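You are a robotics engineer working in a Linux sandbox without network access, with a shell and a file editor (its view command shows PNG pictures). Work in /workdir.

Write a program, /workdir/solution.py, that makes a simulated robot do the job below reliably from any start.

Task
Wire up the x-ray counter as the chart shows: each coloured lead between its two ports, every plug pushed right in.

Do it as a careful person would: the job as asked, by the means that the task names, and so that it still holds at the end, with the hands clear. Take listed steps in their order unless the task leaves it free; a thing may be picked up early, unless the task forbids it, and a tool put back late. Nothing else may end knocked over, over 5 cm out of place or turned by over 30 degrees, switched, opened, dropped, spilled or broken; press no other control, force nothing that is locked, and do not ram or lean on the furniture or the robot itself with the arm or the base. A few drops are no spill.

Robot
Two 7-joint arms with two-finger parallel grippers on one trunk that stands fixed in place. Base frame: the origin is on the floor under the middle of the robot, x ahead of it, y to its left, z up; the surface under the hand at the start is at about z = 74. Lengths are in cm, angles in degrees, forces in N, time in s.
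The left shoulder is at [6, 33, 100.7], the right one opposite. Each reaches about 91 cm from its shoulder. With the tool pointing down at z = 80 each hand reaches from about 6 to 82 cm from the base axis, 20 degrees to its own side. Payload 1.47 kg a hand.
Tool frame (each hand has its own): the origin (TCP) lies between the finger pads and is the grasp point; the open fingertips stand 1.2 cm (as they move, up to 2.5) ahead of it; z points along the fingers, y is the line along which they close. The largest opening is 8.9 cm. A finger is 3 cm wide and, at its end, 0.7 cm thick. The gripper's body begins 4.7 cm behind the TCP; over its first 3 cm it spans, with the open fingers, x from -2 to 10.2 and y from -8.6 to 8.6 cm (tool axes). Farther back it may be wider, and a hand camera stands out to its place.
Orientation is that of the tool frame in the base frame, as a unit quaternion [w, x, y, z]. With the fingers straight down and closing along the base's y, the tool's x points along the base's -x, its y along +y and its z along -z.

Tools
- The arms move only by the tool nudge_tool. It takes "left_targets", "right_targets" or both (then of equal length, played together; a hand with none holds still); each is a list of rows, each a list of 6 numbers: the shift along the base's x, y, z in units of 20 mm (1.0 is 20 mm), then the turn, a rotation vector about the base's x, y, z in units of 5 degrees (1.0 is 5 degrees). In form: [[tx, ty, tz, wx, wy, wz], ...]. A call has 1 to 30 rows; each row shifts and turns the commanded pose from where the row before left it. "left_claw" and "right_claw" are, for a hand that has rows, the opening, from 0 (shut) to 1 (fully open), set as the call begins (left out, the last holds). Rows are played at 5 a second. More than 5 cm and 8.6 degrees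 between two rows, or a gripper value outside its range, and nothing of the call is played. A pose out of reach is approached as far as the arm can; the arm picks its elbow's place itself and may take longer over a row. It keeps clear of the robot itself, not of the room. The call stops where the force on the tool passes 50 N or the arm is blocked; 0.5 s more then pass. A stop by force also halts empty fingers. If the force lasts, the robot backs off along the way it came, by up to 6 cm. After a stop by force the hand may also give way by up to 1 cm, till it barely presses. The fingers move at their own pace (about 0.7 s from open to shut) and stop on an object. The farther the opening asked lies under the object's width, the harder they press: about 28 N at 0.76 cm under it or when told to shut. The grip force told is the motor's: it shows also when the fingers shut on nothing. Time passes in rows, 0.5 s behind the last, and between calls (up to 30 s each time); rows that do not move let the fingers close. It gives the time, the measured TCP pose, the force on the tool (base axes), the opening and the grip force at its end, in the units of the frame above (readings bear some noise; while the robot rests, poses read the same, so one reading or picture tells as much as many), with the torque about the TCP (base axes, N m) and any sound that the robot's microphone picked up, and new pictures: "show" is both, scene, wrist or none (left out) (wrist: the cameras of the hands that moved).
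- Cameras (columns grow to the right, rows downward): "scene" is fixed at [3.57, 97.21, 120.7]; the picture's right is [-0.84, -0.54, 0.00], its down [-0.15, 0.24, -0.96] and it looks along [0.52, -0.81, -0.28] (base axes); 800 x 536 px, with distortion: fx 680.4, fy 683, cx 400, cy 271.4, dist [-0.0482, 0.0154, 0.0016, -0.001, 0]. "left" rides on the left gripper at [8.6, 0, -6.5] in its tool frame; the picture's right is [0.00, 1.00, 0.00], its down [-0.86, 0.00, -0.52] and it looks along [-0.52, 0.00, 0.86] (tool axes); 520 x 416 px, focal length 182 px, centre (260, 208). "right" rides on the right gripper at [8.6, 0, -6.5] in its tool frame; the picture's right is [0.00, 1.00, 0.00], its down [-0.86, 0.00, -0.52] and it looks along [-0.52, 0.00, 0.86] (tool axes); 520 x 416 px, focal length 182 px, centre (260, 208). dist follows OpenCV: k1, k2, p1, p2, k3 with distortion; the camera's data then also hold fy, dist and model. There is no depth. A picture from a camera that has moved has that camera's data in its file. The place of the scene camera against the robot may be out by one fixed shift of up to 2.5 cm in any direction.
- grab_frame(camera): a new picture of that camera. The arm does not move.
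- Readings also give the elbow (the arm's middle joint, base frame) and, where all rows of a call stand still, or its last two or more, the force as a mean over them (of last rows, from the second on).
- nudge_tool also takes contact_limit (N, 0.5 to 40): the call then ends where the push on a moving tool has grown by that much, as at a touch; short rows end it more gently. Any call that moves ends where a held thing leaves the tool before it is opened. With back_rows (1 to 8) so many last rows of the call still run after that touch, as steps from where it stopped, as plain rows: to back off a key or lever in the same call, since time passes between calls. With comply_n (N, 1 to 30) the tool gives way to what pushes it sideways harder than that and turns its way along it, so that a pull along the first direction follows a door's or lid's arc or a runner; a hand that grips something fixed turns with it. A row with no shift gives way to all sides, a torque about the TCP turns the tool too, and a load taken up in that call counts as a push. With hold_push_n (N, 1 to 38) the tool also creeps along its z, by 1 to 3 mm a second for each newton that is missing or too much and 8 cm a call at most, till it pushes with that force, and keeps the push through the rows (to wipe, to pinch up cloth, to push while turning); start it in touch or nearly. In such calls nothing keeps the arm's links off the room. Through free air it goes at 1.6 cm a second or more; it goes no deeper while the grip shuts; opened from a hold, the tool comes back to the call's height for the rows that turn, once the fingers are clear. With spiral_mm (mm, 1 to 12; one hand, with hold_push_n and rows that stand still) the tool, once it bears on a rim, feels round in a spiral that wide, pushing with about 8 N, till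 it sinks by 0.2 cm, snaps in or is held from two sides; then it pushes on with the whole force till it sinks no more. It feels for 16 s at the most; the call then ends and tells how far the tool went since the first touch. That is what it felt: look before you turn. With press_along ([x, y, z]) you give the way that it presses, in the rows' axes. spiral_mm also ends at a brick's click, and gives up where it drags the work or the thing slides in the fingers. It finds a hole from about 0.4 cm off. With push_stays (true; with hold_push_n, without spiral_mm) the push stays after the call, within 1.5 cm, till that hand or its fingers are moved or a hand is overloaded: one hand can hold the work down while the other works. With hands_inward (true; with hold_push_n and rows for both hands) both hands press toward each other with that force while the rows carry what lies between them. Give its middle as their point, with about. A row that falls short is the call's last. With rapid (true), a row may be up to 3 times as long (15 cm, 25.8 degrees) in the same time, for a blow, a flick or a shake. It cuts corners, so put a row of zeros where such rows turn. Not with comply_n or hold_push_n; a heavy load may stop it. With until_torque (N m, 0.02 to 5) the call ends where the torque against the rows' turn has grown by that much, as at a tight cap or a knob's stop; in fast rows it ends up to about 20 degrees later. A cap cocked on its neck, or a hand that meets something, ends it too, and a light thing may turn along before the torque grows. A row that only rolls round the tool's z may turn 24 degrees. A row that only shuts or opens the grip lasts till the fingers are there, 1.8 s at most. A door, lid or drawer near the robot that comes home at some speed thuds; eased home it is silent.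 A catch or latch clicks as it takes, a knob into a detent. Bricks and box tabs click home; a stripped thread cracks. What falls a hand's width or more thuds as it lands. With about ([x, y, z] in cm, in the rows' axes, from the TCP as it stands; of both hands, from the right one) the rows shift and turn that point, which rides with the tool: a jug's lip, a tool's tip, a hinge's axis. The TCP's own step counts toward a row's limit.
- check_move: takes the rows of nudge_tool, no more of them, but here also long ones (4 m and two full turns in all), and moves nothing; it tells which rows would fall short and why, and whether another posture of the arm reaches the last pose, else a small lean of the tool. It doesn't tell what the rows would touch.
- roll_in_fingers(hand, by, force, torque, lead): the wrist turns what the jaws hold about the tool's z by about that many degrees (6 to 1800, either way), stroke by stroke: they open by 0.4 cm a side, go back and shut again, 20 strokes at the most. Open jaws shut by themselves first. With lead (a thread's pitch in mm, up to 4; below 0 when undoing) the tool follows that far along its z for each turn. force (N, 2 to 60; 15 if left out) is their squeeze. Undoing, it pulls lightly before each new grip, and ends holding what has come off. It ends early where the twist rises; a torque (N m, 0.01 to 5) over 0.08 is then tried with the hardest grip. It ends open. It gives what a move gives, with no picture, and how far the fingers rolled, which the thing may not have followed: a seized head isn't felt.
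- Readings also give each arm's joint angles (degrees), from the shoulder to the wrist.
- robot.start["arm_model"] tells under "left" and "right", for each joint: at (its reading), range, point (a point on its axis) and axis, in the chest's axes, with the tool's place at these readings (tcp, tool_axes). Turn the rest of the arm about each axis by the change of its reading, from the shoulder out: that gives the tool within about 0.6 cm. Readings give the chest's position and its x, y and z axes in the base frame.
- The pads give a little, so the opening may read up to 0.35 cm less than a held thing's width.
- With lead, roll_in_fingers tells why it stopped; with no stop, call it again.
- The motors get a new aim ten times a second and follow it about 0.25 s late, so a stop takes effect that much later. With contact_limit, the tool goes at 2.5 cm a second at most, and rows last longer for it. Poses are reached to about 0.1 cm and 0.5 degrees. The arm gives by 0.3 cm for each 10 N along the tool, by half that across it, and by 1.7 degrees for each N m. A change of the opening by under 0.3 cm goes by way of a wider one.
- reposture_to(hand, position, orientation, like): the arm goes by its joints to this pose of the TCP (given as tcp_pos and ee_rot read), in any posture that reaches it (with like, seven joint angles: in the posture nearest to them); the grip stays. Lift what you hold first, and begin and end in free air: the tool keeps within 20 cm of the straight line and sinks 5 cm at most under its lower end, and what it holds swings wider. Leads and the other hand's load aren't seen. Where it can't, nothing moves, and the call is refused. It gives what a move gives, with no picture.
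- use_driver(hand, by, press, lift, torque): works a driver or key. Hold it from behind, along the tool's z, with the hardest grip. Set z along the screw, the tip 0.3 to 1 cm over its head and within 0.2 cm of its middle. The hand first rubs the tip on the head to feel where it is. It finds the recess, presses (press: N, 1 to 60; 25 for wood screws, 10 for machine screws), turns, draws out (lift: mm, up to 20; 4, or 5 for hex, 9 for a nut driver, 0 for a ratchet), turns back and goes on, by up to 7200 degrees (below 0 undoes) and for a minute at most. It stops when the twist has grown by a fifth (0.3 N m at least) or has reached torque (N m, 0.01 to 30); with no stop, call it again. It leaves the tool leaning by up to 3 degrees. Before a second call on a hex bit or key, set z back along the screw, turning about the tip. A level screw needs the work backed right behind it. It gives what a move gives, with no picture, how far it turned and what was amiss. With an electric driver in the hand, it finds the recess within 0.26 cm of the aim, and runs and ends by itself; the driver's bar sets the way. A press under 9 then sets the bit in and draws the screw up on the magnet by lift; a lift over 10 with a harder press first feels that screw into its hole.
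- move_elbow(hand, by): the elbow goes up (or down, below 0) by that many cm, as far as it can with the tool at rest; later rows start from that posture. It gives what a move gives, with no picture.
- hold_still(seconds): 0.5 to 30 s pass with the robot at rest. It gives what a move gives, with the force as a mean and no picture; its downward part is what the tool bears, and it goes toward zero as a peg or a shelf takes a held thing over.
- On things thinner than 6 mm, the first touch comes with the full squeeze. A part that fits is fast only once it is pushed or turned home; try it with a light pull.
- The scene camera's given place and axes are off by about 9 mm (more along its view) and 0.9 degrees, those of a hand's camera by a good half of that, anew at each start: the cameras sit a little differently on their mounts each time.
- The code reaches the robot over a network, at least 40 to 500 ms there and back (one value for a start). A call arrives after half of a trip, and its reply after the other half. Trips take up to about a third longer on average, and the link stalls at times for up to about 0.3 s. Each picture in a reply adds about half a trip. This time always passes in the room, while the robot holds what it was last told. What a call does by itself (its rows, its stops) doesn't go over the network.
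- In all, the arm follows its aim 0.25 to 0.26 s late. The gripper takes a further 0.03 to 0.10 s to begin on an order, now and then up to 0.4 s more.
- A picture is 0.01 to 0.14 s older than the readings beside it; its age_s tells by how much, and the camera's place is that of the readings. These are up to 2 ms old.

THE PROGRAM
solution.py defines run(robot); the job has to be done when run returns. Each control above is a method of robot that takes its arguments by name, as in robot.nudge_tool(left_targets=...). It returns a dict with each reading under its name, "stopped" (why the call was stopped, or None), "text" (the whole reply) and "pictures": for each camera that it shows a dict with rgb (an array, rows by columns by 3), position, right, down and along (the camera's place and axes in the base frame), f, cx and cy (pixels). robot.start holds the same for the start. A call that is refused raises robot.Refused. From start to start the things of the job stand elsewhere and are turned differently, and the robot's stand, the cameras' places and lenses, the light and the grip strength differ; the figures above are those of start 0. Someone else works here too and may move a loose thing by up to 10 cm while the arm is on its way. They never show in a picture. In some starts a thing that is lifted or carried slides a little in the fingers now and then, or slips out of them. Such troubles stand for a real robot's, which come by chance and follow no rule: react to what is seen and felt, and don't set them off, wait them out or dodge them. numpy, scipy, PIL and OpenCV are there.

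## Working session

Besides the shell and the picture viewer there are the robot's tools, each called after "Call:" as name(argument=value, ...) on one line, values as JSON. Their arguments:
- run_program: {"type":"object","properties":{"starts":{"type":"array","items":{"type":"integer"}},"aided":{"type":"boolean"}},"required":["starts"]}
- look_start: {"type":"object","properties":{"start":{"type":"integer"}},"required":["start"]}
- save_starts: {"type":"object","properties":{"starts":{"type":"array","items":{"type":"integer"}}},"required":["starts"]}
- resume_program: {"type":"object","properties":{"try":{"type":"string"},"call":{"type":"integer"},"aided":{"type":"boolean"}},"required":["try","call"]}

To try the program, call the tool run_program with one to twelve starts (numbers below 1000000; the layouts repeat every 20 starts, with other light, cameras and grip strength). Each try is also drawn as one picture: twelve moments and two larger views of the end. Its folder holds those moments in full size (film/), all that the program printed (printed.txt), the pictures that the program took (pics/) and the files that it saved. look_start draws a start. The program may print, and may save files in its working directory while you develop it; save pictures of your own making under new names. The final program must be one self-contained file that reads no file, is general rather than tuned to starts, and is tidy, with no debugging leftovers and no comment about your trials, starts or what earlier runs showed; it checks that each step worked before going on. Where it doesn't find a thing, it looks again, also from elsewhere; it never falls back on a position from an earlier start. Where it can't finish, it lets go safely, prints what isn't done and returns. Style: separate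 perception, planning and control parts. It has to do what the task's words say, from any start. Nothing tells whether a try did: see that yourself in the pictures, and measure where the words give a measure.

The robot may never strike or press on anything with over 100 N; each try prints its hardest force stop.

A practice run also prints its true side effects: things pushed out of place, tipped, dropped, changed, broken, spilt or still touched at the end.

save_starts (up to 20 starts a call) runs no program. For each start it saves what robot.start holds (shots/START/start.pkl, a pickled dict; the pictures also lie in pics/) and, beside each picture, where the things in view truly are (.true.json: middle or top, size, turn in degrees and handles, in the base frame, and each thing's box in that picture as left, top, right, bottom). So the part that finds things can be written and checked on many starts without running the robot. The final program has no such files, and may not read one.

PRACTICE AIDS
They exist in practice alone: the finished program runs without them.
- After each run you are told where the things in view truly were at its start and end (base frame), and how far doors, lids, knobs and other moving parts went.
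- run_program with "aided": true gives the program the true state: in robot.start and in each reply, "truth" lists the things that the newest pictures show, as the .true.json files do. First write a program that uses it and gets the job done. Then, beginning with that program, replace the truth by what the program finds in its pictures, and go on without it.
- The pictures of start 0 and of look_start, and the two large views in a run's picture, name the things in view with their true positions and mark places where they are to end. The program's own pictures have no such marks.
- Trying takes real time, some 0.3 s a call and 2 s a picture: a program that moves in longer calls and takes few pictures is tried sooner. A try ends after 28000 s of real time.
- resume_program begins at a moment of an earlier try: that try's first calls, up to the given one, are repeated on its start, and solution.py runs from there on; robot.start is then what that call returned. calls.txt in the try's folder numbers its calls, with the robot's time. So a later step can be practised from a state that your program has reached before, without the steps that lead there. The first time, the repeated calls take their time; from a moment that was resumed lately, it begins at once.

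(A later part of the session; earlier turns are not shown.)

```bash
cd /workdir; cat src/a_geometry.py src/b_sockets.py
```

```text
"""Wires up the x-ray counter: each coloured lead between the two ports that the chart joins.

Lengths are in cm, angles in degrees, forces in N. The file has four parts: the sizes of the
equipment and some geometry, perception, planning, and control.
"""
import functools
import itertools
from collections import Counter
from dataclasses import dataclass, replace

import cv2
import numpy as np
from scipy import ndimage
from scipy.optimize import least_squares
from scipy.spatial import ConvexHull
from scipy.spatial.transform import Rotation

# ----------------------------------------------------------------------------------------------
# Equipment and geometry
# ----------------------------------------------------------------------------------------------

HANDS = ("left", "right")
SIDE = {"left": 1.0, "right": -1.0}
COLOURS = ("red", "green", "blue", "yellow")

TABLE_Z = 74.0
BOARD_THICKNESS = 0.8

# Each unit has a frame at the middle of its front panel's foot: x into the panel, y to the left.
# The ports are listed from left to right, as on the chart, with their unit and their y.
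PORTS = {
    "DETECTOR SIGNAL": ("detector", 2.3),
    "DETECTOR HV": ("detector", -2.3),
    "HV SUPPLY OUT": ("crate", 12.75),
    "ANALYSER IN": ("crate", 6.35),
    "ANALYSER OUT": ("crate", 2.15),
    "AMPLIFIER IN": ("crate", -2.15),
    "AMPLIFIER OUT": ("crate", -6.35),
    "COUNTER IN": ("crate", -10.65),
    "COUNTER GATE": ("crate", -14.85),
}
PORT_HEIGHT = 5.0
BOARD_X, BOARD_Y = (-21.5, 15.5), (-28.0, 46.0)  # in the crate's frame
DETECTOR_Y = 30.0  # where on the board the search for the detector begins

# Boxes (x range, y range, z range) in each unit's frame: its housing first, then knobs, foot, handles.
SOLIDS = {
    "crate": [((0, 14), (-18, 18), (0, 16)),
              *(((-1.2, 0), (y - 1.1, y + 1.1), (9.9, 12.1)) for y in (12.75, 4.25, -4.25)),
              *(((-8.2, 2.2), (y - 0.8, y + 0.8), (0, 2.0)) for y in (44.5, -26.5))],
    "detector": [((0, 13), (-4.5, 4.5), (0, 10.6)), ((-1, 13), (-6, 6), (0, 1.0))],
}
NEAR_WALL = ((-60, 40), (-70, -43), (0, 80))  # in the crate's frame
TRUNK = ((-20, 12), (-24, 24), (0, 135))  # in the base frame

# A plug has its origin on its axis at the shoulder, which meets the panel when it is right in.
PLUG_RADIUS = 0.7
COLLAR_END, BARREL_END, BOOT_END = 0.8, 2.8, 4.0  # distances behind the shoulder
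BOOT_RADII = (0.4, 0.28)
CABLE_RADIUS = 0.225
PIN_LENGTH = {"red": 3.0, "green": 1.0, "blue": 1.0, "yellow": 1.0}

UP = np.array([0.0, 0.0, 1.0])


def turn(axis, angle):
    return Rotation.from_euler(axis, angle, degrees=True).as_matrix()


def wrap(angle):
    return (angle + 180.0) % 360.0 - 180.0


def within(value, bounds):
    return min(bounds) < value < max(bounds)


def unit(vector):
    return vector / np.linalg.norm(vector, axis=-1, keepdims=True)


def bearing(vector):
    return float(np.degrees(np.arctan2(vector[1], vector[0])))


def attitude(yaw, pitch=0.0, roll=0.0):
    """Axes of a thing whose x points along `yaw`, nose up by `pitch`, rolled about the level."""
    return turn("z", yaw) @ turn("x", roll) @ turn("y", -pitch)


def tool_attitude(yaw, tilt=0.0, roll=0.0):
    """Fingers down and leaning toward `yaw` by `tilt`, with the hand camera behind them."""
    return attitude(yaw, tilt, roll) @ np.diag([-1.0, 1.0, -1.0])


@dataclass(frozen=True)
class Pose:
    """A frame: its origin and its axes (as columns) in the frame that holds it."""
    p: np.ndarray
    R: np.ndarray

    def to_outer(self, points):
        return np.asarray(points, float) @ self.R.T + self.p

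    def to_local(self, points):
        return (np.asarray(points, float) - self.p) @ self.R

    def __matmul__(self, other):
        return Pose(self.to_outer(other.p), self.R @ other.R)

    def inverse(self):
        return Pose(-self.p @ self.R, self.R.T)

    def shifted(self, shift):
        return Pose(self.p + shift, self.R)

    @property
    def axis(self):
        return self.R[:, 0]

    @property
    def yaw(self):
        return bearing(self.axis)

    @property
    def pitch(self):
        return float(np.degrees(np.arcsin(np.clip(self.axis[2], -1.0, 1.0))))


def level_pose(x, y, z, yaw):
    return Pose(np.array([x, y, z], float), turn("z", yaw))


BASE = level_pose(0, 0, 0, 0)


def port_in_unit(port):
    return np.array([0.0, PORTS[port][1], PORT_HEIGHT])


def ports_of(name):
    return [port for port, (owner, _) in PORTS.items() if owner == name]


@dataclass
class Rig:
    """Where the crate and the detector stand."""
    units: dict

    @property
    def crate(self):
        return self.units["crate"]

    @property
    def board_z(self):
        return self.crate.p[2]

    def port(self, port):
        """The pose of a plug that is right in this port."""
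        owner = self.units[PORTS[port][0]]
        return Pose(owner.to_outer(port_in_unit(port)), owner.R)

    def shift_owner(self, port, shift):
        name = PORTS[port][0]
        self.units[name] = self.units[name].shifted(shift)

    def y_of(self, pose):
        """How far to the left of the crate's middle the pose is."""
        return float(self.crate.to_local(pose.p)[1])

    def covers(self, point):
        """Whether the point lies within a unit's housing, seen from above."""
        for name, ((xs, ys, _), *_) in SOLIDS.items():
            x, y, _ = self.units[name].to_local(point)
            if xs[0] < x < xs[1] and ys[0] < y < ys[1]:
                return True
        return False

    def floor_z(self, points, margin=0.0):
        """The height of the board, taken as wider by `margin`, or of the table under each point."""
        bounds = np.array([BOARD_X, BOARD_Y])
        off_middle = np.abs(self.crate.to_local(points)[..., :2] - bounds.mean(axis=1))
        return self.board_z - BOARD_THICKNESS * (off_middle > np.ptp(bounds, axis=1) / 2 + margin).any(axis=-1)

    def is_level(self, points, margin):
        """Whether the points lie all on the board or all off it, and not near its edge."""
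        return np.ptp([self.floor_z(points, margin), self.floor_z(points, -margin)]) == 0.0


FINGER_TIP, FINGER_HALF_WIDTH, FINGER_THICKNESS = 2.5, 1.55, 0.7
FULL_OPENING = 8.87


def corners(xs, ys, zs):
    return np.array(list(itertools.product(xs, ys, zs)), float)


def finger_parts(opening):
    """Convex pieces of the two fingers in the tool's frame, each given by its corners."""
    inner = opening / 2
    knuckle = min(5.15 + inner, 8.6)
    tip = FINGER_TIP - 1.3 * max(0.0, (opening - 3.0) / (FULL_OPENING - 3.0)) ** 2
    width = (-FINGER_HALF_WIDTH, FINGER_HALF_WIDTH)
    one = [corners(width, (inner, inner + FINGER_THICKNESS), (tip - 4.0, tip)),
           corners(width, (inner + FINGER_THICKNESS, inner + 1.3), (tip - 4.0, tip - 1.2)),
           np.vstack([corners((-0.9, 0.9), (inner + 0.5, inner + 2.4), (tip - 2.8,)),
                      corners((-0.9, 0.9), (1.0, knuckle), (-4.7,))])]
    return one + [part * [1, -1, 1] for part in one]


def body_parts():
    """Convex pieces of the gripper's body, its camera and the wrist, in the tool's frame."""
    ring = np.radians(np.arange(0, 360, 30))
    wrist = np.array([(6.0 * np.cos(a), 6.0 * np.sin(a), z) for a in ring for z in (-15.0, -24.0)])
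    camera = [(x, y, z) for x, z in ((9.9, -6.7), (11.1, -8.7), (8.6, -10.2), (7.5, -8.2))
              for y in (-1.4, 1.4)]
    return [corners((-2.3, 2.3), (-5.1, 5.1), (-4.7, -8.0)),
            np.vstack([corners((-2.3, 2.3), (-5.1, 5.1), (-8.0,)),
                       corners((-3.4, 3.4), (-5.1, 5.1), (-14.0,))]),
            corners((-5.5, -3.3), (-1.7, 1.7), (-8.1, -11.8)), np.array(camera), wrist]


@dataclass(frozen=True)
class Grip:
    """How a plug sits in the fingers: the TCP's place behind its shoulder and over its axis."""
    setback: float
    height: float
    tilt: float

    @classmethod
    def between(cls, tool, plug):
        """The grip that results when the fingers shut on the plug and bring it to their middle."""
        x, _, z = tool.to_local(plug.p)
        along = plug.axis @ tool.R
        tilt = np.arctan2(along[2], -along[0])
        return cls(float(z * np.sin(tilt) - x * np.cos(tilt)), float(z * np.cos(tilt) + x * np.sin(tilt)),
                   float(np.degrees(tilt)))

    @property
    def tool_in_plug(self):
        return Pose(np.array([-self.setback, 0.0, self.height]), tool_attitude(0.0, self.tilt))

    @property
    def plug_in_tool(self):
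        return self.tool_in_plug.inverse()

    @property
    def edge(self):
        """The rear and the front corner of the fingers' ends, in the plug's frame."""
        return self.tool_in_plug.to_outer(corners((FINGER_HALF_WIDTH, -FINGER_HALF_WIDTH), (0.0,), (FINGER_TIP,)))

    @property
    def bite(self):
        """How far the fingers' ends reach past the plug's axis, where they lie well beside its barrel."""
        xs, _, zs = self.edge.T
        rear, front = max(xs[0], -BARREL_END) + 0.3, min(xs[1], 0.0) - 0.3
        return -np.interp([rear, front], xs, zs).min() if rear < front else -PLUG_RADIUS

    @property
    def suits_plugging(self):
        """Whether the grip is firm, leaves the barrel in view, and keeps the hand off the panel."""
        return self.bite > 0.17 and within(self.tilt, (13.0, 26.0)) and within(self.setback, (2.3, 3.0))


# ----------------------------------------------------------------------------------------------
# Perception: cameras
# ----------------------------------------------------------------------------------------------

def tool_pose(reply, hand):
    w, x, y, z = reply[hand + "_ee_rot"]
    return Pose(np.array(reply[hand + "_tcp_pos"], float),
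                Rotation.from_quat([x, y, z, w]).as_matrix())


def camera_pose(picture):
    axes = np.array([picture["right"], picture["down"], picture["along"]], float).T
    return Pose(np.array(picture["position"], float), Rotation.from_matrix(axes).as_matrix())


def small_pose(values):
    return Pose(np.array(values[:3]), Rotation.from_rotvec(values[3:], degrees=True).as_matrix())


class Eye:
    """A hand camera: its given place on the hand, and how far it truly sits from that."""

    def __init__(self, reply, hand):
        self.hand = hand
        self.mount = tool_pose(reply, hand).inverse() @ camera_pose(reply["pictures"][hand])
        self.error = np.zeros(6)
        self.neutral = np.zeros(2)


class View:
    """One picture of a hand camera, with the tool's pose at that moment."""

    def __init__(self, eye, reply):
        picture = reply["pictures"][eye.hand]
        self.eye = eye
        self.rgb = np.asarray(picture["rgb"])[:, :, :3].astype(np.float32)
        self.grey = self.rgb.mean(axis=2)
        self.f = float(picture["f"])
        self.centre = np.array([picture["cx"], picture["cy"]]) - 0.5
        self.tool = Pose(tool_pose(reply, eye.hand).p, camera_pose(picture).R @ eye.mount.R.T)
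        self.opening = float(reply[eye.hand + "_gripper_width"])

    def camera(self, error=None):
        return self.tool @ self.eye.mount @ small_pose(self.eye.error if error is None else error)

    def project(self, points, camera=None):
        """Pixels of base-frame points; those behind the camera land far outside the picture."""
        local = (camera or self.camera()).to_local(points)
        depth = local[..., 2:]
        pixels = local[..., :2] / np.maximum(depth, 0.5) * self.f + self.centre
        return np.where(depth > 0.5, pixels, -1e4)

    def rays(self, pixels):
        flat = (np.asarray(pixels, float) - self.centre) / self.f
        return np.concatenate([flat, np.ones_like(flat[..., :1])], axis=-1) @ self.camera().R.T

    def on_level(self, pixels, z):
        """Where the pixels' rays meet the height z, and the depth there."""
        rays, origin = self.rays(pixels), self.camera().p
        depth = (z - origin[2]) / np.minimum(rays[..., 2], -1e-3)
        return origin + rays * depth[..., None], depth

    def in_picture(self, pixels, margin=0):
        rows, columns = self.grey.shape
        return ((pixels >= margin) & (pixels <= np.array([columns, rows]) - 1 - margin)).all(-1)

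    def sample(self, image, points, outside=0.0):
        """An image of this view's size, read at a grid of base-frame points."""
        pixels = self.project(points).astype(np.float32)
        return cv2.remap(image.astype(np.float32), pixels[..., 0], pixels[..., 1],
                         cv2.INTER_LINEAR, borderValue=outside)


# ----------------------------------------------------------------------------------------------
# Perception: board, sockets and calibration
# ----------------------------------------------------------------------------------------------

def find_board(views):
    """A rough pose of the crate, from the front and side edges of the dark, bluish board."""
    step = 0.5
    depth, width = int(15 / step), int((BOARD_Y[1] - BOARD_Y[0]) / step)
    xs, ys = np.arange(0, 70, step), np.arange(-70, 75, step)
    grid = np.stack([*np.meshgrid(xs, ys, indexing="ij"), np.zeros((len(xs), len(ys)))], axis=-1)
    logs = [np.log(cv2.GaussianBlur(view.rgb, (0, 0), 1.0) + 10.0) for view in views]

    def edge(top, axis, sign):
        """From 0 to 1: how clearly the picture turns bluer and darker along this way."""
        change = sign * (np.roll(top, -2, axis) - np.roll(top, 2, axis))
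        return np.clip(np.minimum((change[..., 2] - change[..., 0]) / 0.1, -change[..., 1] / 0.25), 0, 1)

    def along(edges, length, axis):
        return ndimage.uniform_filter1d(edges, length, axis, mode="constant", origin=-(length // 2))

    best = (-np.inf, None)
    for yaw in np.arange(-30.0, 30.1, 1.5):
        frame = level_pose(0, 0, TABLE_Z + BOARD_THICKNESS, yaw)
        score = 0.0
        for view, log in zip(views, logs):
            top = view.sample(log, frame.to_outer(grid), outside=(np.nan,) * 3)
            front, right, left = (np.nan_to_num(edge(top, *way)) for way in ((0, 1), (1, 1), (1, -1)))
            score = score + (3 * along(front, width, 1)[:, :-width] + along(right, depth, 0)[:, :-width]
                             + along(left, depth, 0)[:, width:])
        score = ndimage.gaussian_filter(score, 1.5)
        i, j = np.unravel_index(score.argmax(), score.shape)
        if score[i, j] > best[0]:
            corner = np.array([xs[i] - BOARD_X[0], ys[j] - BOARD_Y[0], 0.0])
            best = (score[i, j], Pose(frame.to_outer(corner), frame.R))
    return best[1]


SOCKET_STEP = 0.06


def socket_template(blur, extent):
    """A dark hole in a light bush, inside a metal ring; cut off `extent` from its middle."""
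    span = np.arange(-24, 25) * SOCKET_STEP
    radius = np.hypot(*np.meshgrid(span, span))
    shade = np.select([radius < 0.3, radius < 0.5, radius < 0.85], [0.15, 1.0, 0.7], 0.95)
    kept = np.abs(span) <= extent
    return cv2.GaussianBlur(shade.astype(np.float32), (0, 0), blur / SOCKET_STEP)[kept][:, kept]


def peak_offset(before, at, after):
    return 0.5 * (before - after) / min(before - 2 * at + after, -1e-9)


def spot_sockets(view, panel, y_range, z_reach, extent=1.1):
    """Pixels and scores of whatever looks like a socket on a strip of the panel's plane."""
    ys = np.arange(y_range[0] - 1.2, y_range[1] + 1.2, SOCKET_STEP)
    zs = PORT_HEIGHT + np.arange(-z_reach - 1.2, z_reach + 1.2, SOCKET_STEP)
    y, z = np.meshgrid(ys, zs)
    points = panel.to_outer(np.stack([0 * y, y, z], axis=-1))
    strip = view.sample(view.grey, points)
    inside = view.in_picture(view.project(points), 5)
    distance = np.linalg.norm(points - view.camera().p, axis=-1).min()
    template = socket_template(max(0.06, 0.9 * distance / view.f), extent)
    half = template.shape[0] // 2
    likeness = np.pad(cv2.matchTemplate(strip, template, cv2.TM_CCOEFF_NORMED), half)
    near, wide = (cv2.GaussianBlur(strip, (0, 0), s / SOCKET_STEP) for s in (0.14, 0.3))
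    hole = (wide - near) / (wide + 10.0)
    likeness = ndimage.maximum_filter(likeness, 5)
    peaks = (hole == ndimage.maximum_filter(hole, 15)) & (hole > 0.015) & (likeness > 0.55) & inside
    found = []
    for i, j in zip(*np.nonzero(peaks)):
        place = [0.0, ys[j] + SOCKET_STEP * peak_offset(*hole[i, j - 1:j + 2]),
                 zs[i] + SOCKET_STEP * peak_offset(*hole[i - 1:i + 2, j])]
        found.append((view.project(panel.to_outer(place)), float(likeness[i, j])))
    return found


def match_ports(view, ports, guess, reach):
    """Finds a unit within `reach` of its guessed pose by the spacing of these empty ports.

    Returns its pose and the pixel of each port that is seen, or None.
    """
    offsets = np.array([PORTS[port][1] for port in ports])
    spots = spot_sockets(view, guess, (offsets.min() - reach, offsets.max() + reach), reach)
    if len(spots) < 2:
        return None
    pixels, scores = np.array([s[0] for s in spots]), np.array([s[1] for s in spots])
    places = view.on_level(pixels, guess.p[2] + PORT_HEIGHT)[0]
    best = (0.0, None)
    for a, b in itertools.permutations(range(len(spots)), 2):
        yaw = bearing(places[a] - places[b]) - 90.0
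        if abs(wrap(yaw - guess.yaw)) > 20.0:
            continue
        for m, n in itertools.combinations(range(len(ports)), 2):
            scale = np.linalg.norm(places[a] - places[b]) / (offsets[m] - offsets[n])
            if abs(scale - 1.0) > 0.07:
                continue
            left = (places[a] - places[b]) / (offsets[m] - offsets[n])
            origin = places[a] - offsets[m] * left
            away = np.linalg.norm((origin - guess.p)[:2])
            misses = np.linalg.norm(origin + offsets[:, None, None] * left - places, axis=-1)
            seen = np.nonzero(misses.min(axis=1) < 0.45)[0]
            which = misses.argmin(axis=1)[seen]
            score = scores[which].sum() - 0.02 * away - misses[seen, which].mean()
            if away < reach + 1.0 and len(seen) >= min(5, len(ports)) and score > best[0]:
                best = (score, (level_pose(*origin[:2], guess.p[2], yaw),
                                {ports[k]: pixels[w] for k, w in zip(seen, which)}))
    return best[1]


def find_unit(view, ports, guess):
    """Like match_ports, but searches outward from the guess by more than a hand's width."""
    for x, y in sorted(itertools.product((0, -5, 5, -10, 10), repeat=2), key=np.linalg.norm):
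        found = match_ports(view, ports, guess @ level_pose(x, y, 0, 0), 4.0)
        if found:
            return found
    return None


def track_ports(view, rig, ports, reach, extent=1.1):
    """The pixel of each of these ports that shows within `reach` of where it is expected."""
    sightings = {}
    for port in ports:
        pose, offset = rig.port(port), PORTS[port][1]
        if unit(pose.p - view.camera().p) @ pose.axis < 0.4:
            continue
        panel = rig.units[PORTS[port][0]]
        spots = spot_sockets(view, panel, (offset - reach, offset + reach), reach, extent)
        if spots:
            sightings[port] = max(spots, key=lambda spot: spot[1])[0]
    return sightings


def port_shift(view, rig, port, reach):
    """The level shift of an empty port from where it is expected, or None if it does not show.

    Only the socket's middle is compared, as the fingers or a held plug may hide its ring.
    """
    pixel = track_ports(view, rig, [port], reach, extent=0.55).get(port)
    expected = rig.port(port).p
    return None if pixel is None else view.on_level(pixel, expected[2])[0] - expected


def calibrate(eye, rig, sightings):
    """Fits the camera's place on the hand and both units to sockets seen from several poses.

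    `sightings` lists (view, {port: pixel}). Returns the rig and the median miss in pixels.
    """
    def unpack(v):
        return Rig({"crate": level_pose(v[7], v[8], v[6], v[9]),
                    "detector": level_pose(v[10], v[11], v[6], v[12])})

    def misses(v):
        trial = unpack(v)
        return np.concatenate([
            (view.project([trial.port(port).p for port in seen], view.camera(v[:6]))
             - list(seen.values())).ravel() for view, seen in sightings if seen])

    def cost(v):
        priors = [v[:3] / 0.6, v[3:6] / 0.7, (v[6:] - first[6:]) / 5.0, [(v[12] - v[9]) / 3.0]]
        return np.concatenate([misses(v), 0.25 * np.concatenate(priors)])

    crate, detector = rig.crate, rig.units["detector"]
    first = np.r_[eye.error, rig.board_z, crate.p[:2], crate.yaw, detector.p[:2], detector.yaw]
    fit = least_squares(cost, first, loss="soft_l1", f_scale=0.4).x
    eye.error = fit[:6]
    return unpack(fit), float(np.median(np.abs(misses(fit))))
```

```bash
cd /workdir; cat src/c_plugs.py src/c2_chart.py
```

```text
# ----------------------------------------------------------------------------------------------
# Perception: plugs
# ----------------------------------------------------------------------------------------------

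# Typical (log red/green, log blue/green) of each lead, counted from that of the board.
CHROMA = {"red": (1.1, -0.15), "green": (-0.8, -0.62), "blue": (-0.33, 0.55), "yellow": (0.25, -1.3)}
# Profiles (distance behind the shoulder, radius) of a plug's barrel, boot and cable as they show.
COLOURED_PIECES = (((0.8, 0.65), (2.67, 0.65), (2.82, 0.52)),
                   ((2.8, 0.4), (4.0, 0.28)),
                   ((4.0, 0.21), (6.5, 0.21)))
COLLAR = ((0.0, 0.62), (0.8, 0.62))
SWELL = 0.3  # pixels by which blur widens a coloured outline
CABLE_SWING = ((4.9, 0.6), (7.0, 1.2))
BARREL_MIDDLE = (COLLAR_END + BARREL_END) / 2
RING = np.stack([np.cos(np.radians(np.arange(0, 360, 15))), np.sin(np.radians(np.arange(0, 360, 15)))], 1)
NORMALS = np.stack([np.cos(np.radians(np.arange(0, 360, 10))), np.sin(np.radians(np.arange(0, 360, 10)))])


def chroma(rgb):
    log = np.log(cv2.GaussianBlur(rgb, (0, 0), 0.6) + 6.0)
    return np.stack([log[..., 0] - log[..., 1], log[..., 2] - log[..., 1]], axis=-1)


def board_chroma(view, crate):
    x, y = np.meshgrid(np.arange(-18, -3, 0.5), np.arange(-10, 25, 0.5))
    samples = view.sample(chroma(view.rgb), crate.to_outer(np.stack([x, y, 0 * x], -1)), (np.nan,) * 2)
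    return np.nanmedian(samples.reshape(-1, 2), axis=0)


def colour_strengths(tint):
    """For each lead colour: about 1 where the tint is that colour, 0 where it is grey or another."""
    ways = np.array([CHROMA[colour] for colour in COLOURS], np.float32)
    lengths = np.linalg.norm(ways, axis=1)
    along = tint @ (ways / lengths[:, None]).T
    nearest = along.argmax(axis=-1)
    return {colour: np.where(nearest == k, along[..., k] / lengths[k], 0.0).astype(np.float32)
            for k, colour in enumerate(COLOURS)}


class ColourView(View):
    """A view that also knows which pixels show a lead and which show the hand's own fingers."""

    def __init__(self, eye, reply):
        super().__init__(eye, reply)
        self.strength = colour_strengths(chroma(self.rgb) - eye.neutral)
        self.hand = np.zeros(self.grey.shape, np.uint8)
        for part in finger_parts(self.opening) + body_parts()[:1]:
            pixels = np.clip(self.project(self.tool.to_outer(part)), -2000, 2000)
            if (pixels > -2000).all():
                cv2.fillConvexPoly(self.hand, cv2.convexHull(np.round(pixels).astype(np.int32)), 1)

    def leads(self, colours=COLOURS):
        return np.any([self.strength[colour] > 0.55 for colour in colours], axis=0)


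def piece_distance(view, camera, plug, pixels, profile):
    """Signed pixel distance from the outline of a convex piece; `profile` lists (setback, radius)."""
    points = np.vstack([np.c_[np.full(len(RING), -setback), radius * RING] for setback, radius in profile])
    outline = view.project(plug.to_outer(points), camera)
    way = outline[-len(RING):].mean(axis=0) - outline[:len(RING)].mean(axis=0)
    normals = turn("z", bearing(way))[:2, :2] @ NORMALS
    return (pixels @ normals - (outline @ normals).max(axis=0)).max(axis=1)


class Silhouette:
    """The coloured pixels round a plug in one view, to be compared with those of a plug's pose."""

    def __init__(self, view, colour, plug, whole=False):
        self.view, self.camera = view, view.camera()
        middle = plug.to_outer([-BARREL_MIDDLE, 0, 0])
        centre = view.project(middle)
        self.scale = view.f / max(self.camera.to_local(middle)[2], 3.0)
        reach = int(2.5 * self.scale)
        offsets = np.stack(np.meshgrid(*[np.arange(-reach, reach + 1, 1 + reach // 45)] * 2), -1).reshape(-1, 2)
        pixels = np.round(centre).astype(int) + offsets[np.linalg.norm(offsets, axis=1) <= reach]
        pixels = pixels[view.in_picture(pixels)]
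        others = ndimage.binary_dilation(view.leads([c for c in COLOURS if c != colour]))
        pixels = pixels[~(others | (view.hand > 0))[pixels[:, 1], pixels[:, 0]]]
        if not whole and len(pixels):
            cable = piece_distance(view, self.camera, plug, pixels, CABLE_SWING)
            pixels = pixels[(cable > 0) & (self.distance(plug, pixels) < 0.45 * self.scale)]
        self.pixels = pixels.astype(float)
        strength = view.strength[colour][pixels[:, 1], pixels[:, 0]]
        full = np.median(strength[strength > 0.5]) if (strength > 0.5).any() else 1.0
        self.seen = np.clip((strength / full - 0.15) / 0.5, 0, 1)

    def distance(self, plug, pixels):
        def piece(profile):
            return piece_distance(self.view, self.camera, plug, pixels, profile)

        distance = np.min([piece(profile) for profile in COLOURED_PIECES], axis=0)
        if plug.to_local(self.camera.p)[0] > -COLLAR_END:
            distance = np.maximum(distance, -piece(COLLAR))
        return distance

    def misses(self, plug, swell=SWELL):
        if not len(self.pixels):
            return np.zeros(0)
        return 0.5 - 0.5 * np.tanh(self.distance(plug, self.pixels) - swell) - self.seen

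    def agreement(self, plug):
        """Overlap over union of the seen and the expected outline; 0 if too little is in view."""
        expected = self.misses(plug) + self.seen
        if expected.sum() < 1.2 * self.scale ** 2:
            return 0.0
        return float(np.minimum(expected, self.seen).sum() / np.maximum(expected, self.seen).sum())


def plug_at(middle, yaw, pitch=0.0):
    axes = attitude(yaw, pitch)
    return Pose(np.asarray(middle, float) + BARREL_MIDDLE * axes[:, 0], axes)


def barrel_middle(plug):
    return plug.to_outer([-BARREL_MIDDLE, 0.0, 0.0])


def fit_outline(views, colour, build, first, sigmas, rounds=2):
    """Fits the values from which `build` makes a plug's pose, each held near `first` by its sigma.

    Returns the pose and its agreement with each view.
    """
    first, sigmas = np.r_[first, SWELL], np.r_[sigmas, 0.3]
    values = first
    for _ in range(rounds):
        shapes = [Silhouette(view, colour, build(values)) for view in views]

        def cost(v):
            return np.concatenate([*(shape.misses(build(v), v[-1]) for shape in shapes),
                                   0.5 * (v - first) / sigmas])

        values = least_squares(cost, values, loss="soft_l1", f_scale=0.5, x_scale=np.minimum(sigmas, 5),
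                               max_nfev=15, ftol=1e-4).x
    return build(values), [shape.agreement(build(values)) for shape in shapes]


def fit_plug(views, colour, guess, flat):
    """A plug's pose from its outline: lying flat at the guess's height, or freely in space."""
    middle = barrel_middle(guess)
    if flat:
        return fit_outline(views, colour, lambda v: plug_at([v[0], v[1], middle[2]], v[2]),
                           [*middle[:2], guess.yaw], [2.0, 2.0, 30.0])
    return fit_outline(views, colour, lambda v: plug_at(v[:3], v[3], v[4]),
                       [*middle, guess.yaw, guess.pitch], [2.0, 2.0, 1.0, 30.0, 10.0])


def find_loose_plugs(view, rig, colour, seated):
    """Poses of the plugs of this colour that lie in view, the clearest first.

    `seated` lists the ports in which this colour is plugged.
    """
    mask = (view.strength[colour] > 0.55) & (view.hand == 0)
    for port in seated:
        rim = rig.port(port).to_outer(corners((0.0, -3.2), (-0.9, 0.9), (-0.9, 0.9)))
        hull = cv2.convexHull(np.round(np.clip(view.project(rim), -2000, 2000)).astype(np.int32))
        mask &= cv2.fillConvexPoly(np.zeros_like(view.hand), hull, 1) == 0
    mask |= small_gaps(mask)
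    rows, columns = np.indices(mask.shape)
    places, depth = view.on_level(np.stack([columns, rows], axis=-1), rig.board_z + PLUG_RADIUS)
    local = rig.crate.to_local(places)
    in_reach = (local[..., 0] > -30) & (local[..., 0] < 8) & (local[..., 1] > -42) & (local[..., 1] < 66)
    radius = ndimage.distance_transform_edt(mask) * depth / view.f
    labels, count = ndimage.label((radius > 0.42) & in_reach & (depth < 60))
    found = []
    for label in range(1, count + 1):
        blob = (labels == label) & (radius > 0.85 * radius[labels == label].max())
        if not 0.5 < radius[blob].max() < 1.5:
            continue
        pixel = [columns[blob].mean(), rows[blob].mean()]
        middle = view.on_level(pixel, rig.floor_z(places[blob].mean(axis=0)) + PLUG_RADIUS)[0]
        shape = Silhouette(view, colour, plug_at(middle, 0.0), whole=True)
        yaws = np.arange(0.0, 360.0, 15.0)
        yaw = yaws[np.argmax([shape.agreement(plug_at(middle, yaw)) for yaw in yaws])]
        fits = [fit_plug([view], colour, plug_at(middle, yaw + flip), flat=True)[0] for flip in (0, 180)]
        plug = max(fits, key=shape.agreement)
        if shape.agreement(plug) > 0.5 and not rig.covers(barrel_middle(plug)) and all(
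                np.linalg.norm(barrel_middle(plug) - barrel_middle(other)) > 1.0 for other, _ in found):
            found.append((plug, shape.agreement(plug)))
    return [plug for plug, _ in sorted(found, key=lambda item: -item[1])]


def small_gaps(mask):
    """The pinholes that highlights leave in a mask."""
    labels, _ = ndimage.label(~mask)
    return (np.bincount(labels.ravel()) < 25)[labels] & ~mask


def fit_loose_plug(views, colour, guess, floor):
    """A loose plug's pose from several views, the first from above; None if they do not agree.

    The plug may lie flat, or be raised and tilted by a cable.
    """
    sight = views[0].camera().p - barrel_middle(guess)
    guesses = [guess.shifted(sight * height / sight[2]) for height in np.arange(0.0, 5.0, 0.7)]
    start = max(guesses, key=lambda pose: Silhouette(views[1], colour, pose).agreement(pose))
    plug, agreements = fit_plug(views, colour, start, flat=False)
    x, y, z = barrel_middle(plug)
    if abs(plug.pitch) < 2.0 and z < floor + PLUG_RADIUS + 0.12:
        plug, agreements = fit_plug(views, colour, plug_at([x, y, floor + PLUG_RADIUS], plug.yaw), flat=True)
    return plug if sorted(agreements)[-2] > 0.65 and agreements[-1] > 0.5 else None


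def sits_as_gripped(view, colour, grip):
    """Whether the plug in the fingers shows where the grip says it is."""
    def build(v):
        return view.tool @ Grip(*v[:3]).plug_in_tool.shifted([0.0, v[3], 0.0])

    values = [grip.setback, grip.height, grip.tilt, 0.0]
    plug, (agreement,) = fit_outline([view], colour, build, values, [0.3, 0.15, 5.0, 0.1], rounds=3)
    seen = Grip.between(view.tool, plug)
    moved = view.project(barrel_middle(plug))[1] - view.project(barrel_middle(build(values)))[1]
    return (agreement > 0.7 and abs(moved) < 2.2 and abs(seen.tilt - grip.tilt) < 9.0
            and abs(seen.setback - grip.setback) < 0.45)


def shows_port(view, socket):
    """Whether a plug in this socket would show well enough to be measured."""
    ends = socket.to_outer(corners((0.0, -BOOT_END), (-1.0, 1.0), (0.0,)))
    pixels = np.round(view.project(ends)).astype(int)
    sight = view.camera().p - socket.p
    return (view.in_picture(pixels, 4).all() and not view.hand[pixels[:, 1], pixels[:, 0]].any()
            and np.linalg.norm(sight) < 36.0 and unit(sight)[2] > 0.7)


def plug_gap(view, colour, socket):
    """How far the plug in this socket is from being right in; None if there is none."""
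    def build(v):
        return socket @ Pose(np.array([-v[0], v[1], 0.0]), attitude(0.0, v[2]))

    guesses = [[gap, 0.0, 0.0] for gap in np.arange(0.0, PIN_LENGTH[colour], 0.6)]
    first = max(guesses, key=lambda v: Silhouette(view, colour, build(v)).agreement(build(v)))
    plug, (agreement,) = fit_outline([view], colour, build, first, [1.0, 0.3, 2.0])
    gap = -socket.to_local(plug.p)[0]
    return gap if agreement > 0.6 and gap < PIN_LENGTH[colour] + 0.2 else None


def lead_cover(view, plug, xs, ys, z, colours=COLOURS):
    """Square centimetres of lead that show on a level patch, given in the plug's level frame."""
    step = 0.1
    x, y = np.meshgrid(np.arange(*xs, step), np.arange(*ys, step))
    points = level_pose(*plug.p[:2], z, plug.yaw).to_outer(np.stack([x, y, 0 * x], axis=-1))
    return float(view.sample(view.leads(colours), points).sum() * step ** 2)


def find_cable(view, rig, colour):
    """Level poses, about a centimetre apart, along the parts of a lead that show as a plain cable."""
    x, y = np.meshgrid(np.arange(-26.0, -2.0, 0.12), np.arange(-36.0, 62.0, 0.12))
    grid = rig.crate.to_outer(np.stack([x, y, np.full_like(x, CABLE_RADIUS)], axis=-1))
    near_camera = np.linalg.norm((grid - view.camera().p)[..., :2], axis=-1) < 24.0
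    points = grid[near_camera & (view.sample(view.leads([colour]) & (view.hand == 0), grid) > 0.5)]
    spots = []
    for point in points[np.unique(np.round(points), axis=0, return_index=True)[1]]:
        near = points[np.linalg.norm(points - point, axis=1) < 1.5]
        middle = near.mean(axis=0)
        spreads, ways = np.linalg.eigh((near - middle)[:, :2].T @ (near - middle)[:, :2] / len(near))
        if spreads[1] > 0.7 ** 2 and spreads[0] < 0.24 ** 2:
            spots.append(level_pose(*middle[:2], rig.floor_z(middle) + CABLE_RADIUS, bearing(ways[:, 1])))
    return spots


# ----------------------------------------------------------------------------------------------
# Perception: the chart
# ----------------------------------------------------------------------------------------------

# The chart draws the ports as a row of dots, each in its lead's colour. Their places along the row:
CHART_DOTS = np.array([0.0, 0.108, 0.304, 0.468, 0.572, 0.68, 0.788, 0.896, 1.0])


def coloured_dots(rgb, radius):
    """Pixels and colours of the round spots of about this radius that stand on light paper."""
    darkest = np.log(rgb.min(axis=2) + 15.0)
    xx, yy, xy = (ndimage.gaussian_filter(darkest, 0.7 * radius, order) for order in ((0, 2), (2, 0), (1, 1)))
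    roundness = (0.7 * radius) ** 2 * ((xx + yy) / 2 - np.hypot((xx - yy) / 2, xy))
    rows, columns = np.nonzero((roundness == ndimage.maximum_filter(roundness, int(2 * radius) + 1))
                               & (roundness > 0.04))
    paper = ndimage.maximum_filter(cv2.GaussianBlur(rgb, (0, 0), 1.5), (int(6 * radius),) * 2 + (1,))
    strengths = colour_strengths(chroma(rgb)[rows, columns] - chroma(paper)[rows, columns])
    strengths = np.array([strengths[colour] for colour in COLOURS])
    coloured = strengths.max(axis=0) > 0.3
    return np.c_[columns, rows][coloured].astype(float), strengths.argmax(axis=0)[coloured]


def spacing_miss(seen, drawn):
    """How far the places seen along a row are from the drawn ones, allowing for perspective."""
    drawn = (drawn - drawn[0]) / (drawn[-1] - drawn[0])
    slant = np.linspace(0.55, 1.8, 60)[:, None]
    return np.abs(slant * drawn / (1.0 + (slant - 1.0) * drawn) - seen).max(axis=1).min()


def read_chart(rgb):
    """The two ports of each lead, the left one first; None if the picture does not show them."""
    best = (0.012, None)
    for radius in (2.0, 2.8, 4.0, 5.5):
        pixels, colours = coloured_dots(np.asarray(rgb, np.float32)[:, :, :3], radius)
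        for first, last in itertools.permutations(pixels, 2):
            length = np.linalg.norm(last - first)
            if not 25 * radius < length < 90 * radius:
                continue
            along, across = ((pixels - first) @ turn("z", bearing(last - first))[:2, :2]).T
            row = np.nonzero((np.abs(across) < 1.0 + 0.4 * radius) & (along > -1) & (along < length + 1))[0]
            row = row[np.argsort(along[row])]
            if sorted(colours[row]) != sorted(2 * list(range(len(COLOURS)))):
                continue
            for used in itertools.combinations(range(len(PORTS)), len(row)):
                miss = spacing_miss(along[row] / length, CHART_DOTS[list(used)])
                if miss < best[0]:
                    ports = np.array(list(PORTS))[list(used)]
                    best = (miss, {colour: ports[colours[row] == k].tolist() for k, colour in enumerate(COLOURS)})
    return best[1]
```

```bash
cd /workdir; sed -n 1,330p src/d_plan.py
```

```text
# ----------------------------------------------------------------------------------------------
# Planning: the arm's posture
# ----------------------------------------------------------------------------------------------

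WRIST_LENGTH = 24.7  # from the TCP back to where the wrist bends
ELBOW_RANGE = (7.0, 55.0)  # out from the robot's middle
ELBOW_WALL_GAP = 6.0
UPPER_ARM_TWIST = 55.0


def wrist_angles(hand, pose):
    """Yaw, tilt and roll of the tool, the yaw counted within the turn that this wrist allows."""
    yaw, roll, pitch = Rotation.from_matrix(pose.R @ tool_attitude(0).T).as_euler("ZXY", degrees=True)
    middle = 110.0 * SIDE[hand]
    return np.array([middle + wrap(yaw - middle), -pitch, roll])


def between(hand, start, goal, step, angle):
    """Poses on the straight way from start (left out) to goal, at most a step and an angle apart."""
    first, last = wrist_angles(hand, start), wrist_angles(hand, goal)
    count = max(1, int(np.ceil(np.linalg.norm(goal.p - start.p) / step)),
                int(np.ceil(1.1 * np.linalg.norm(last - first) / angle)))
    return [Pose(start.p + (goal.p - start.p) * k / count, tool_attitude(*(first + (last - first) * k / count)))
            for k in range(1, count + 1)]


def path_through(hand, start, waypoints, step, angle):
    return [pose for a, b in zip([start, *waypoints], waypoints) for pose in between(hand, a, b, step, angle)]


class Linkage:
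    """An arm's chain of joints, from which its posture along a move is foreseen."""

    def __init__(self, reply, hand):
        model = reply["arm_model"][hand]
        chest = Pose(np.array(reply["chest position"], float), np.array(reply["chest axes"], float).T)
        self.hand = hand
        self.zero, self.limits = np.array(model["at"], float), np.array(model["range"], float)
        self.points, self.axes = chest.to_outer(model["point"]), unit(np.array(model["axis"]) @ chest.R.T)
        self.tool = chest @ Pose(np.array(model["tcp"], float), np.array(model["tool_axes"], float).T)

    def reaches(self, pose, spare=0.0):
        """Whether the pose leaves the elbow neither folded nor stretched, and the wrist within its turn."""
        span = pose.to_outer([0.0, 0.0, -WRIST_LENGTH]) - self.points[0]
        turned = SIDE[self.hand] * (wrist_angles(self.hand, pose)[0] - bearing(span))
        return within(np.linalg.norm(span), (20.0 + spare, 63.0 - spare)) and within(turned, (-8.0, 340.0))

    def chain(self, angles):
        """The tool's pose, the joints' places, and how the tool moves with each joint."""
        turns = Rotation.from_rotvec(self.axes * (angles - self.zero)[:, None], degrees=True).as_matrix()
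        frame, points, axes = BASE, [], []
        for point, axis, R in zip(self.points, self.axes, turns):
            points.append(frame.to_outer(point))
            axes.append(frame.R @ axis)
            frame = frame @ Pose(point - R @ point, R)
        tool, points = frame @ self.tool, np.array(points)
        return tool, points, np.vstack([np.cross(axes, tool.p - points).T, np.transpose(axes)])

    def solve(self, angles, pose):
        """The posture that reaches a nearby pose with the least motion of the joints, as the robot does."""
        for _ in range(2):
            tool, _, jacobian = self.chain(angles)
            miss = np.r_[pose.p - tool.p, Rotation.from_matrix(pose.R @ tool.R.T).as_rotvec()]
            angles = angles + np.degrees(np.linalg.pinv(jacobian) @ miss)
        return angles

    def follow(self, angles, path):
        return list(itertools.accumulate(path, self.solve, initial=angles))[1:]

    def swings(self, angles, sign):
        """The postures, 8 degrees apart, that follow when the elbow swings one way with the tool at rest."""
        tool, _, jacobian = self.chain(angles)
        way = sign * np.linalg.svd(jacobian)[2][-1]
        for _ in range(30):
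            idle = np.linalg.svd(self.chain(angles)[2])[2][-1]
            way = idle * np.sign(idle @ way)
            angles = self.solve(angles + 8.0 * way, tool)
            yield angles

    def overhang(self, angles, crate):
        """Above 0 where the elbow sticks out too far, or comes near the wall or the other arm."""
        elbow = self.chain(angles)[1][3]
        outward = SIDE[self.hand] * elbow[1]
        wall_gap = crate.to_local(elbow)[1] - NEAR_WALL[1][1]
        return max(ELBOW_RANGE[0] - outward, outward - ELBOW_RANGE[1], ELBOW_WALL_GAP - wall_gap)

    def strain(self, angles, crate):
        """Above 0 where the elbow overhangs, a joint is near its stop or the upper arm is wound up."""
        past_stop = np.maximum(self.limits[:, 0] - angles, angles - self.limits[:, 1]).max()
        return max(self.overhang(angles, crate), past_stop / 3 + 1, (abs(angles[2]) - UPPER_ARM_TWIST) / 10)


def is_flipped(angles):
    """Whether the wrist is bent the other way than it works in."""
    return angles[5] < -5.0


def plan_swing(linkage, crate, angles, path):
    """The postures through which to swing the elbow before the path; None if it would overhang anyway."""
    def worst(measure, start):
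        return max(measure(posture, crate) for posture in linkage.follow(start, path))

    least, best = worst(linkage.strain, angles), []
    allowed = max(linkage.strain(angles, crate), 0.0) + 0.5
    for sign in (1.0, -1.0) if least > 0.0 else ():
        postures = list(itertools.takewhile(lambda posture: linkage.strain(posture, crate) < allowed,
                                            linkage.swings(angles, sign)))
        for count, posture in enumerate(postures, 1):
            strain = max(worst(linkage.strain, posture), -2.5) + 0.05 * count
            if strain < least - 0.1:
                least, best = strain, postures[:count][::-4][::-1]
    overhang = worst(linkage.overhang, best[-1] if best else angles)
    return best if overhang < max(linkage.overhang(angles, crate), 1.5) + 0.3 else None


# ----------------------------------------------------------------------------------------------
# Planning: room for the hand
# ----------------------------------------------------------------------------------------------

TRAVEL_HEIGHT = 10.5  # of the TCP over the board: the fingers then pass over every lead
NARROW = 2.5  # the opening with which an empty hand travels


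def surface_points(part, spacing):
    points = []
    for a, b, c in part[ConvexHull(part).simplices]:
        n = int(np.ceil(max(np.linalg.norm(b - a), np.linalg.norm(c - a), np.linalg.norm(c - b)) / spacing))
        points += [a + (b - a) * i / n + (c - a) * j / n for i in range(n + 1) for j in range(n + 1 - i)]
    cells = np.unique(np.round(np.array(points) / spacing), axis=0, return_index=True)[1]
    return np.vstack([part, np.array(points)[cells]])


@functools.lru_cache(maxsize=None)
def body_points():
    return np.vstack([surface_points(part, 1.1) for part in body_parts()])


@functools.lru_cache(maxsize=None)
def hand_points(opening):
    return np.vstack([body_points(), *(surface_points(part, 0.7) for part in finger_parts(opening))])


def plug_points(colour, grip):
    ring = np.c_[np.zeros(len(RING)), PLUG_RADIUS * RING][::3]
    points = np.vstack([ring, ring - [BARREL_END, 0, 0], [[PIN_LENGTH[colour], 0, 0]]])
    return grip.plug_in_tool.to_outer(points)


class Room:
    """Where a hand can be: within its arm's reach, and clear of the units, seated plugs, wall and trunk."""

    def __init__(self, rig, seated_ports, linkage):
        self.rig, self.linkage, self.hand = rig, linkage, linkage.hand
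        self.hanging_ys = [rig.y_of(rig.port(port)) for port in seated_ports]
        boxes = {name: list(solids) for name, solids in SOLIDS.items()}
        boxes["crate"].append(NEAR_WALL)
        for port in seated_ports:
            name, y = PORTS[port]
            boxes[name].append(((-5.5, 0), (y - 0.7, y + 0.7), (PORT_HEIGHT - 0.7, PORT_HEIGHT + 0.7)))
        self.solids = [(rig.units[name], np.array(boxes[name])) for name in boxes] + [(BASE, np.array([TRUNK]))]

    def clearance(self, tool, points):
        least = np.inf
        for frame, boxes in self.solids:
            local = (frame.inverse() @ tool).to_outer(points)[:, None]
            gaps = np.maximum(boxes[..., 0] - local, local - boxes[..., 1])
            distance = np.linalg.norm(np.maximum(gaps, 0), axis=-1) + np.minimum(gaps.max(axis=-1), 0)
            least = min(least, distance.min())
        return float(least)

    def admits(self, tool, opening, margin, spare_reach=0.0):
        return self.linkage.reaches(tool, spare_reach) and self.clearance(tool, hand_points(opening)) > margin


def plan_route(room, start, goal, points):
    """Waypoints to the goal: straight if there is room, else by way of the front or over the top."""
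    crate = room.rig.crate

    def out(pose, distance):
        return pose.shifted(crate.axis * min(0.0, -distance - crate.to_local(pose.p)[0]))

    def up(pose):
        return pose.shifted(UP * max(0.0, room.rig.board_z + 22.0 - pose.p[2]))

    def spare(route):
        """The least room on the way, less a margin that narrows near tight ends."""
        return min(room.clearance(pose, points)
                   - min(1.5, *(gap - 0.1 + 0.15 * np.linalg.norm(pose.p - end.p) for end, gap in ends))
                   for pose in path_through(room.hand, start, route, 1.5, 7.0))

    ends = [(pose, room.clearance(pose, points)) for pose in (start, goal)]
    routes = [[goal], [out(goal, 10), goal], [out(start, 11), out(goal, 11), goal],
              [out(start, 14), out(goal, 14), goal], [up(start), up(goal), goal],
              [out(start, 12), up(out(start, 12)), up(out(goal, 12)), out(goal, 12), goal]]
    spares = []
    for route in routes:
        spares.append(spare(route))
        if spares[-1] >= 0:
            return route
    return routes[int(np.argmax(spares))]


def is_open_way(room, start, goal, points):
    """Whether a hand can keep low on the straight way: past no unit and no cable that hangs from a port."""
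    low, high = sorted(map(room.rig.y_of, (start, goal)))
    return (not any(low - 8.0 < y < high + 8.0 for y in room.hanging_ys)
            and all(room.clearance(pose, points) > 0.3 for pose in between(room.hand, start, goal, 1.5, 7.0)))


def rise_pose(room, pose, points):
    """Where to go from a low pose to reach the travelling height: up, and outward if need be."""
    rise = UP * max(0.0, room.rig.board_z + TRAVEL_HEIGHT - pose.p[2])
    start = min(room.clearance(pose, points), 0.8) - 0.1

    def spare(goal):
        return min(room.clearance(pose.shifted((goal.p - pose.p) * k / 6), points) for k in range(1, 7))

    goals = [pose.shifted(rise - outward * room.rig.crate.axis) for outward in (0.0, 1.0, 2.0, 3.5, 6.0)]
    return next((goal for goal in goals if spare(goal) >= start), max(goals, key=spare))


# ----------------------------------------------------------------------------------------------
# Planning: where to look from
# ----------------------------------------------------------------------------------------------

def aim_camera(eye, target, distance, yaw, tilt, roll=0.0, aside=26.0):
    """The tool's pose that sees the target `aside` degrees from the fingers' direction."""
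    axes = tool_attitude(yaw, tilt, roll)
    sight = axes @ np.array([-np.sin(np.radians(aside)), 0.0, np.cos(np.radians(aside))])
    return Pose(target - distance * sight - axes @ eye.mount.p, axes)


def easy_yaw(hand, crate, y):
    """Facing the panels, but turned outward toward the board's ends, where the wrist needs that."""
    outward = SIDE[hand] * crate.to_outer([-12.0, y, 0.0])[1]
    return crate.yaw + SIDE[hand] * max(0.0, 1.6 * (outward - 17.0))


def survey_poses(eye, crate, y):
    """Views of the panels from several sides, from which the camera's true place follows."""
    side, target = SIDE[eye.hand], crate.to_outer([0.0, y, PORT_HEIGHT])
    return [aim_camera(eye, target, distance, crate.yaw + side * yaw, tilt, side * roll)
            for distance, yaw, tilt, roll in ((28, 0, 22, 0), (20, -15, 39, 20), (21, 30, 34, -20), (25, 0, 8, 0))]


def parking_pose(hand, crate, work_y):
    """Over its own end of the board, out of the way of the other hand, which works at `work_y`."""
    y = max(44.0, work_y + 30.0) if hand == "left" else -25.0
    crowded = abs(y - work_y) < 27.0
    return Pose(crate.to_outer([-12.0, y, 36.0 if crowded else 23.0]),
                tool_attitude(easy_yaw(hand, crate, y) + 20.0 * SIDE[hand]))


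def chart_poses(eye, crate):
    """Views over the units of the back of the table, where a chart can stand."""
    return [aim_camera(eye, crate.to_outer([30.0, y, 17.0]), distance, crate.yaw + yaw, 42.0, aside=18.0)
            for y, distance, yaw in ((42, 40, 12), (36, 48, 0), (50, 38, 25), (15, 46, -10), (-10, 50, -25))]


def overview_pose(linkage, eye, crate, y, x):
    """From high above, or as near to that as the arm reaches: the board's front and the plugs in the panels."""
    ys = y + SIDE[eye.hand] * np.arange(0.0, 40.0, 2.0)
    poses = [aim_camera(eye, crate.to_outer([x, y, 0.0]), 29.0, easy_yaw(eye.hand, crate, y), -10.0, aside=10.0)
             for y in ys]
    return next((pose for pose in poses if linkage.reaches(pose, -3.0)), poses[0])


def plug_view_pose(room, eye, plug, other_view=None):
    """A pose that looks down on the plug, from above or from well beside another view; or None."""
    frame = level_pose(*barrel_middle(plug), plug.yaw)

    def cost(offset):
        along, across, height = offset
        apart = abs(abs(across - frame.to_local(other_view.camera().p)[1]) - 9.0) if other_view else 0.0
        return 0.6 * height + 0.4 * abs(along) + 0.5 * abs(across) + 1.5 * apart

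    offsets = itertools.product((0, -3, -6, -9, 5), np.arange(-15.0, 15.1, 1.5), (17, 22, 28))
    poses = (aim_camera(eye, frame.to_outer([along, across, 0.0]), height, plug.yaw, 0.0, aside=0.0)
             for along, across, height in sorted(offsets, key=cost))
    return next((pose for pose in poses if room.admits(pose, NARROW, 1.0, 2.0)), None)


# ----------------------------------------------------------------------------------------------
# Planning: grasps
# ----------------------------------------------------------------------------------------------

GRIP_TILT, GRIP_SETBACK = 16.0, 2.6
LEAST_BITE = 0.12  # with less, the shutting fingers ride up over the barrel
GRASP_TILTS = (GRIP_TILT, 24.0, 32.0, 6.0, 0.0, -8.0)
GRASP_ROLLS = (0, 3, 5, 8, 12, 17, 22, -5, -12, -20)  # above 0: leaning away from the panels
FLOOR_GAP, OVER_CABLE, EDGE_GAP = 0.07, 0.48, 0.35
SLIM = 2.0  # the least opening that passes round a plug


@dataclass(frozen=True)
class Grasp:
    tool: Pose
    opening: float
    grip: Grip
    slant: np.ndarray  # level shift of the way down for each cm that the fingers are above the plug
    parting: tuple  # if other leads lie close by: where the fingers land shut, and where they open
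    cost: float

    def lifted(self, height):
        """The pose from which the fingers come down beside the plug."""
        normal = self.tool.R @ self.grip.plug_in_tool.R[:, 2]
        return self.tool.shifted(height * normal + max(0.0, height - 2 * PLUG_RADIUS) * self.slant)

    @property
    def poses(self):
        return [*map(self.lifted, (0.0, 1.4, 2.2, 3.0)),
                *(pose.shifted(height * UP) for pose in self.parting for height in (0.0, 3.0))]


@dataclass(frozen=True)
class Load:
    """A plug in the fingers, with the pose in which it lay and a view of that place from above."""
    colour: str
    grip: Grip
    origin: Pose
    view: ColourView


def other_colours(colour):
    return [other for other in COLOURS if other != colour]


@functools.lru_cache(maxsize=None)
```

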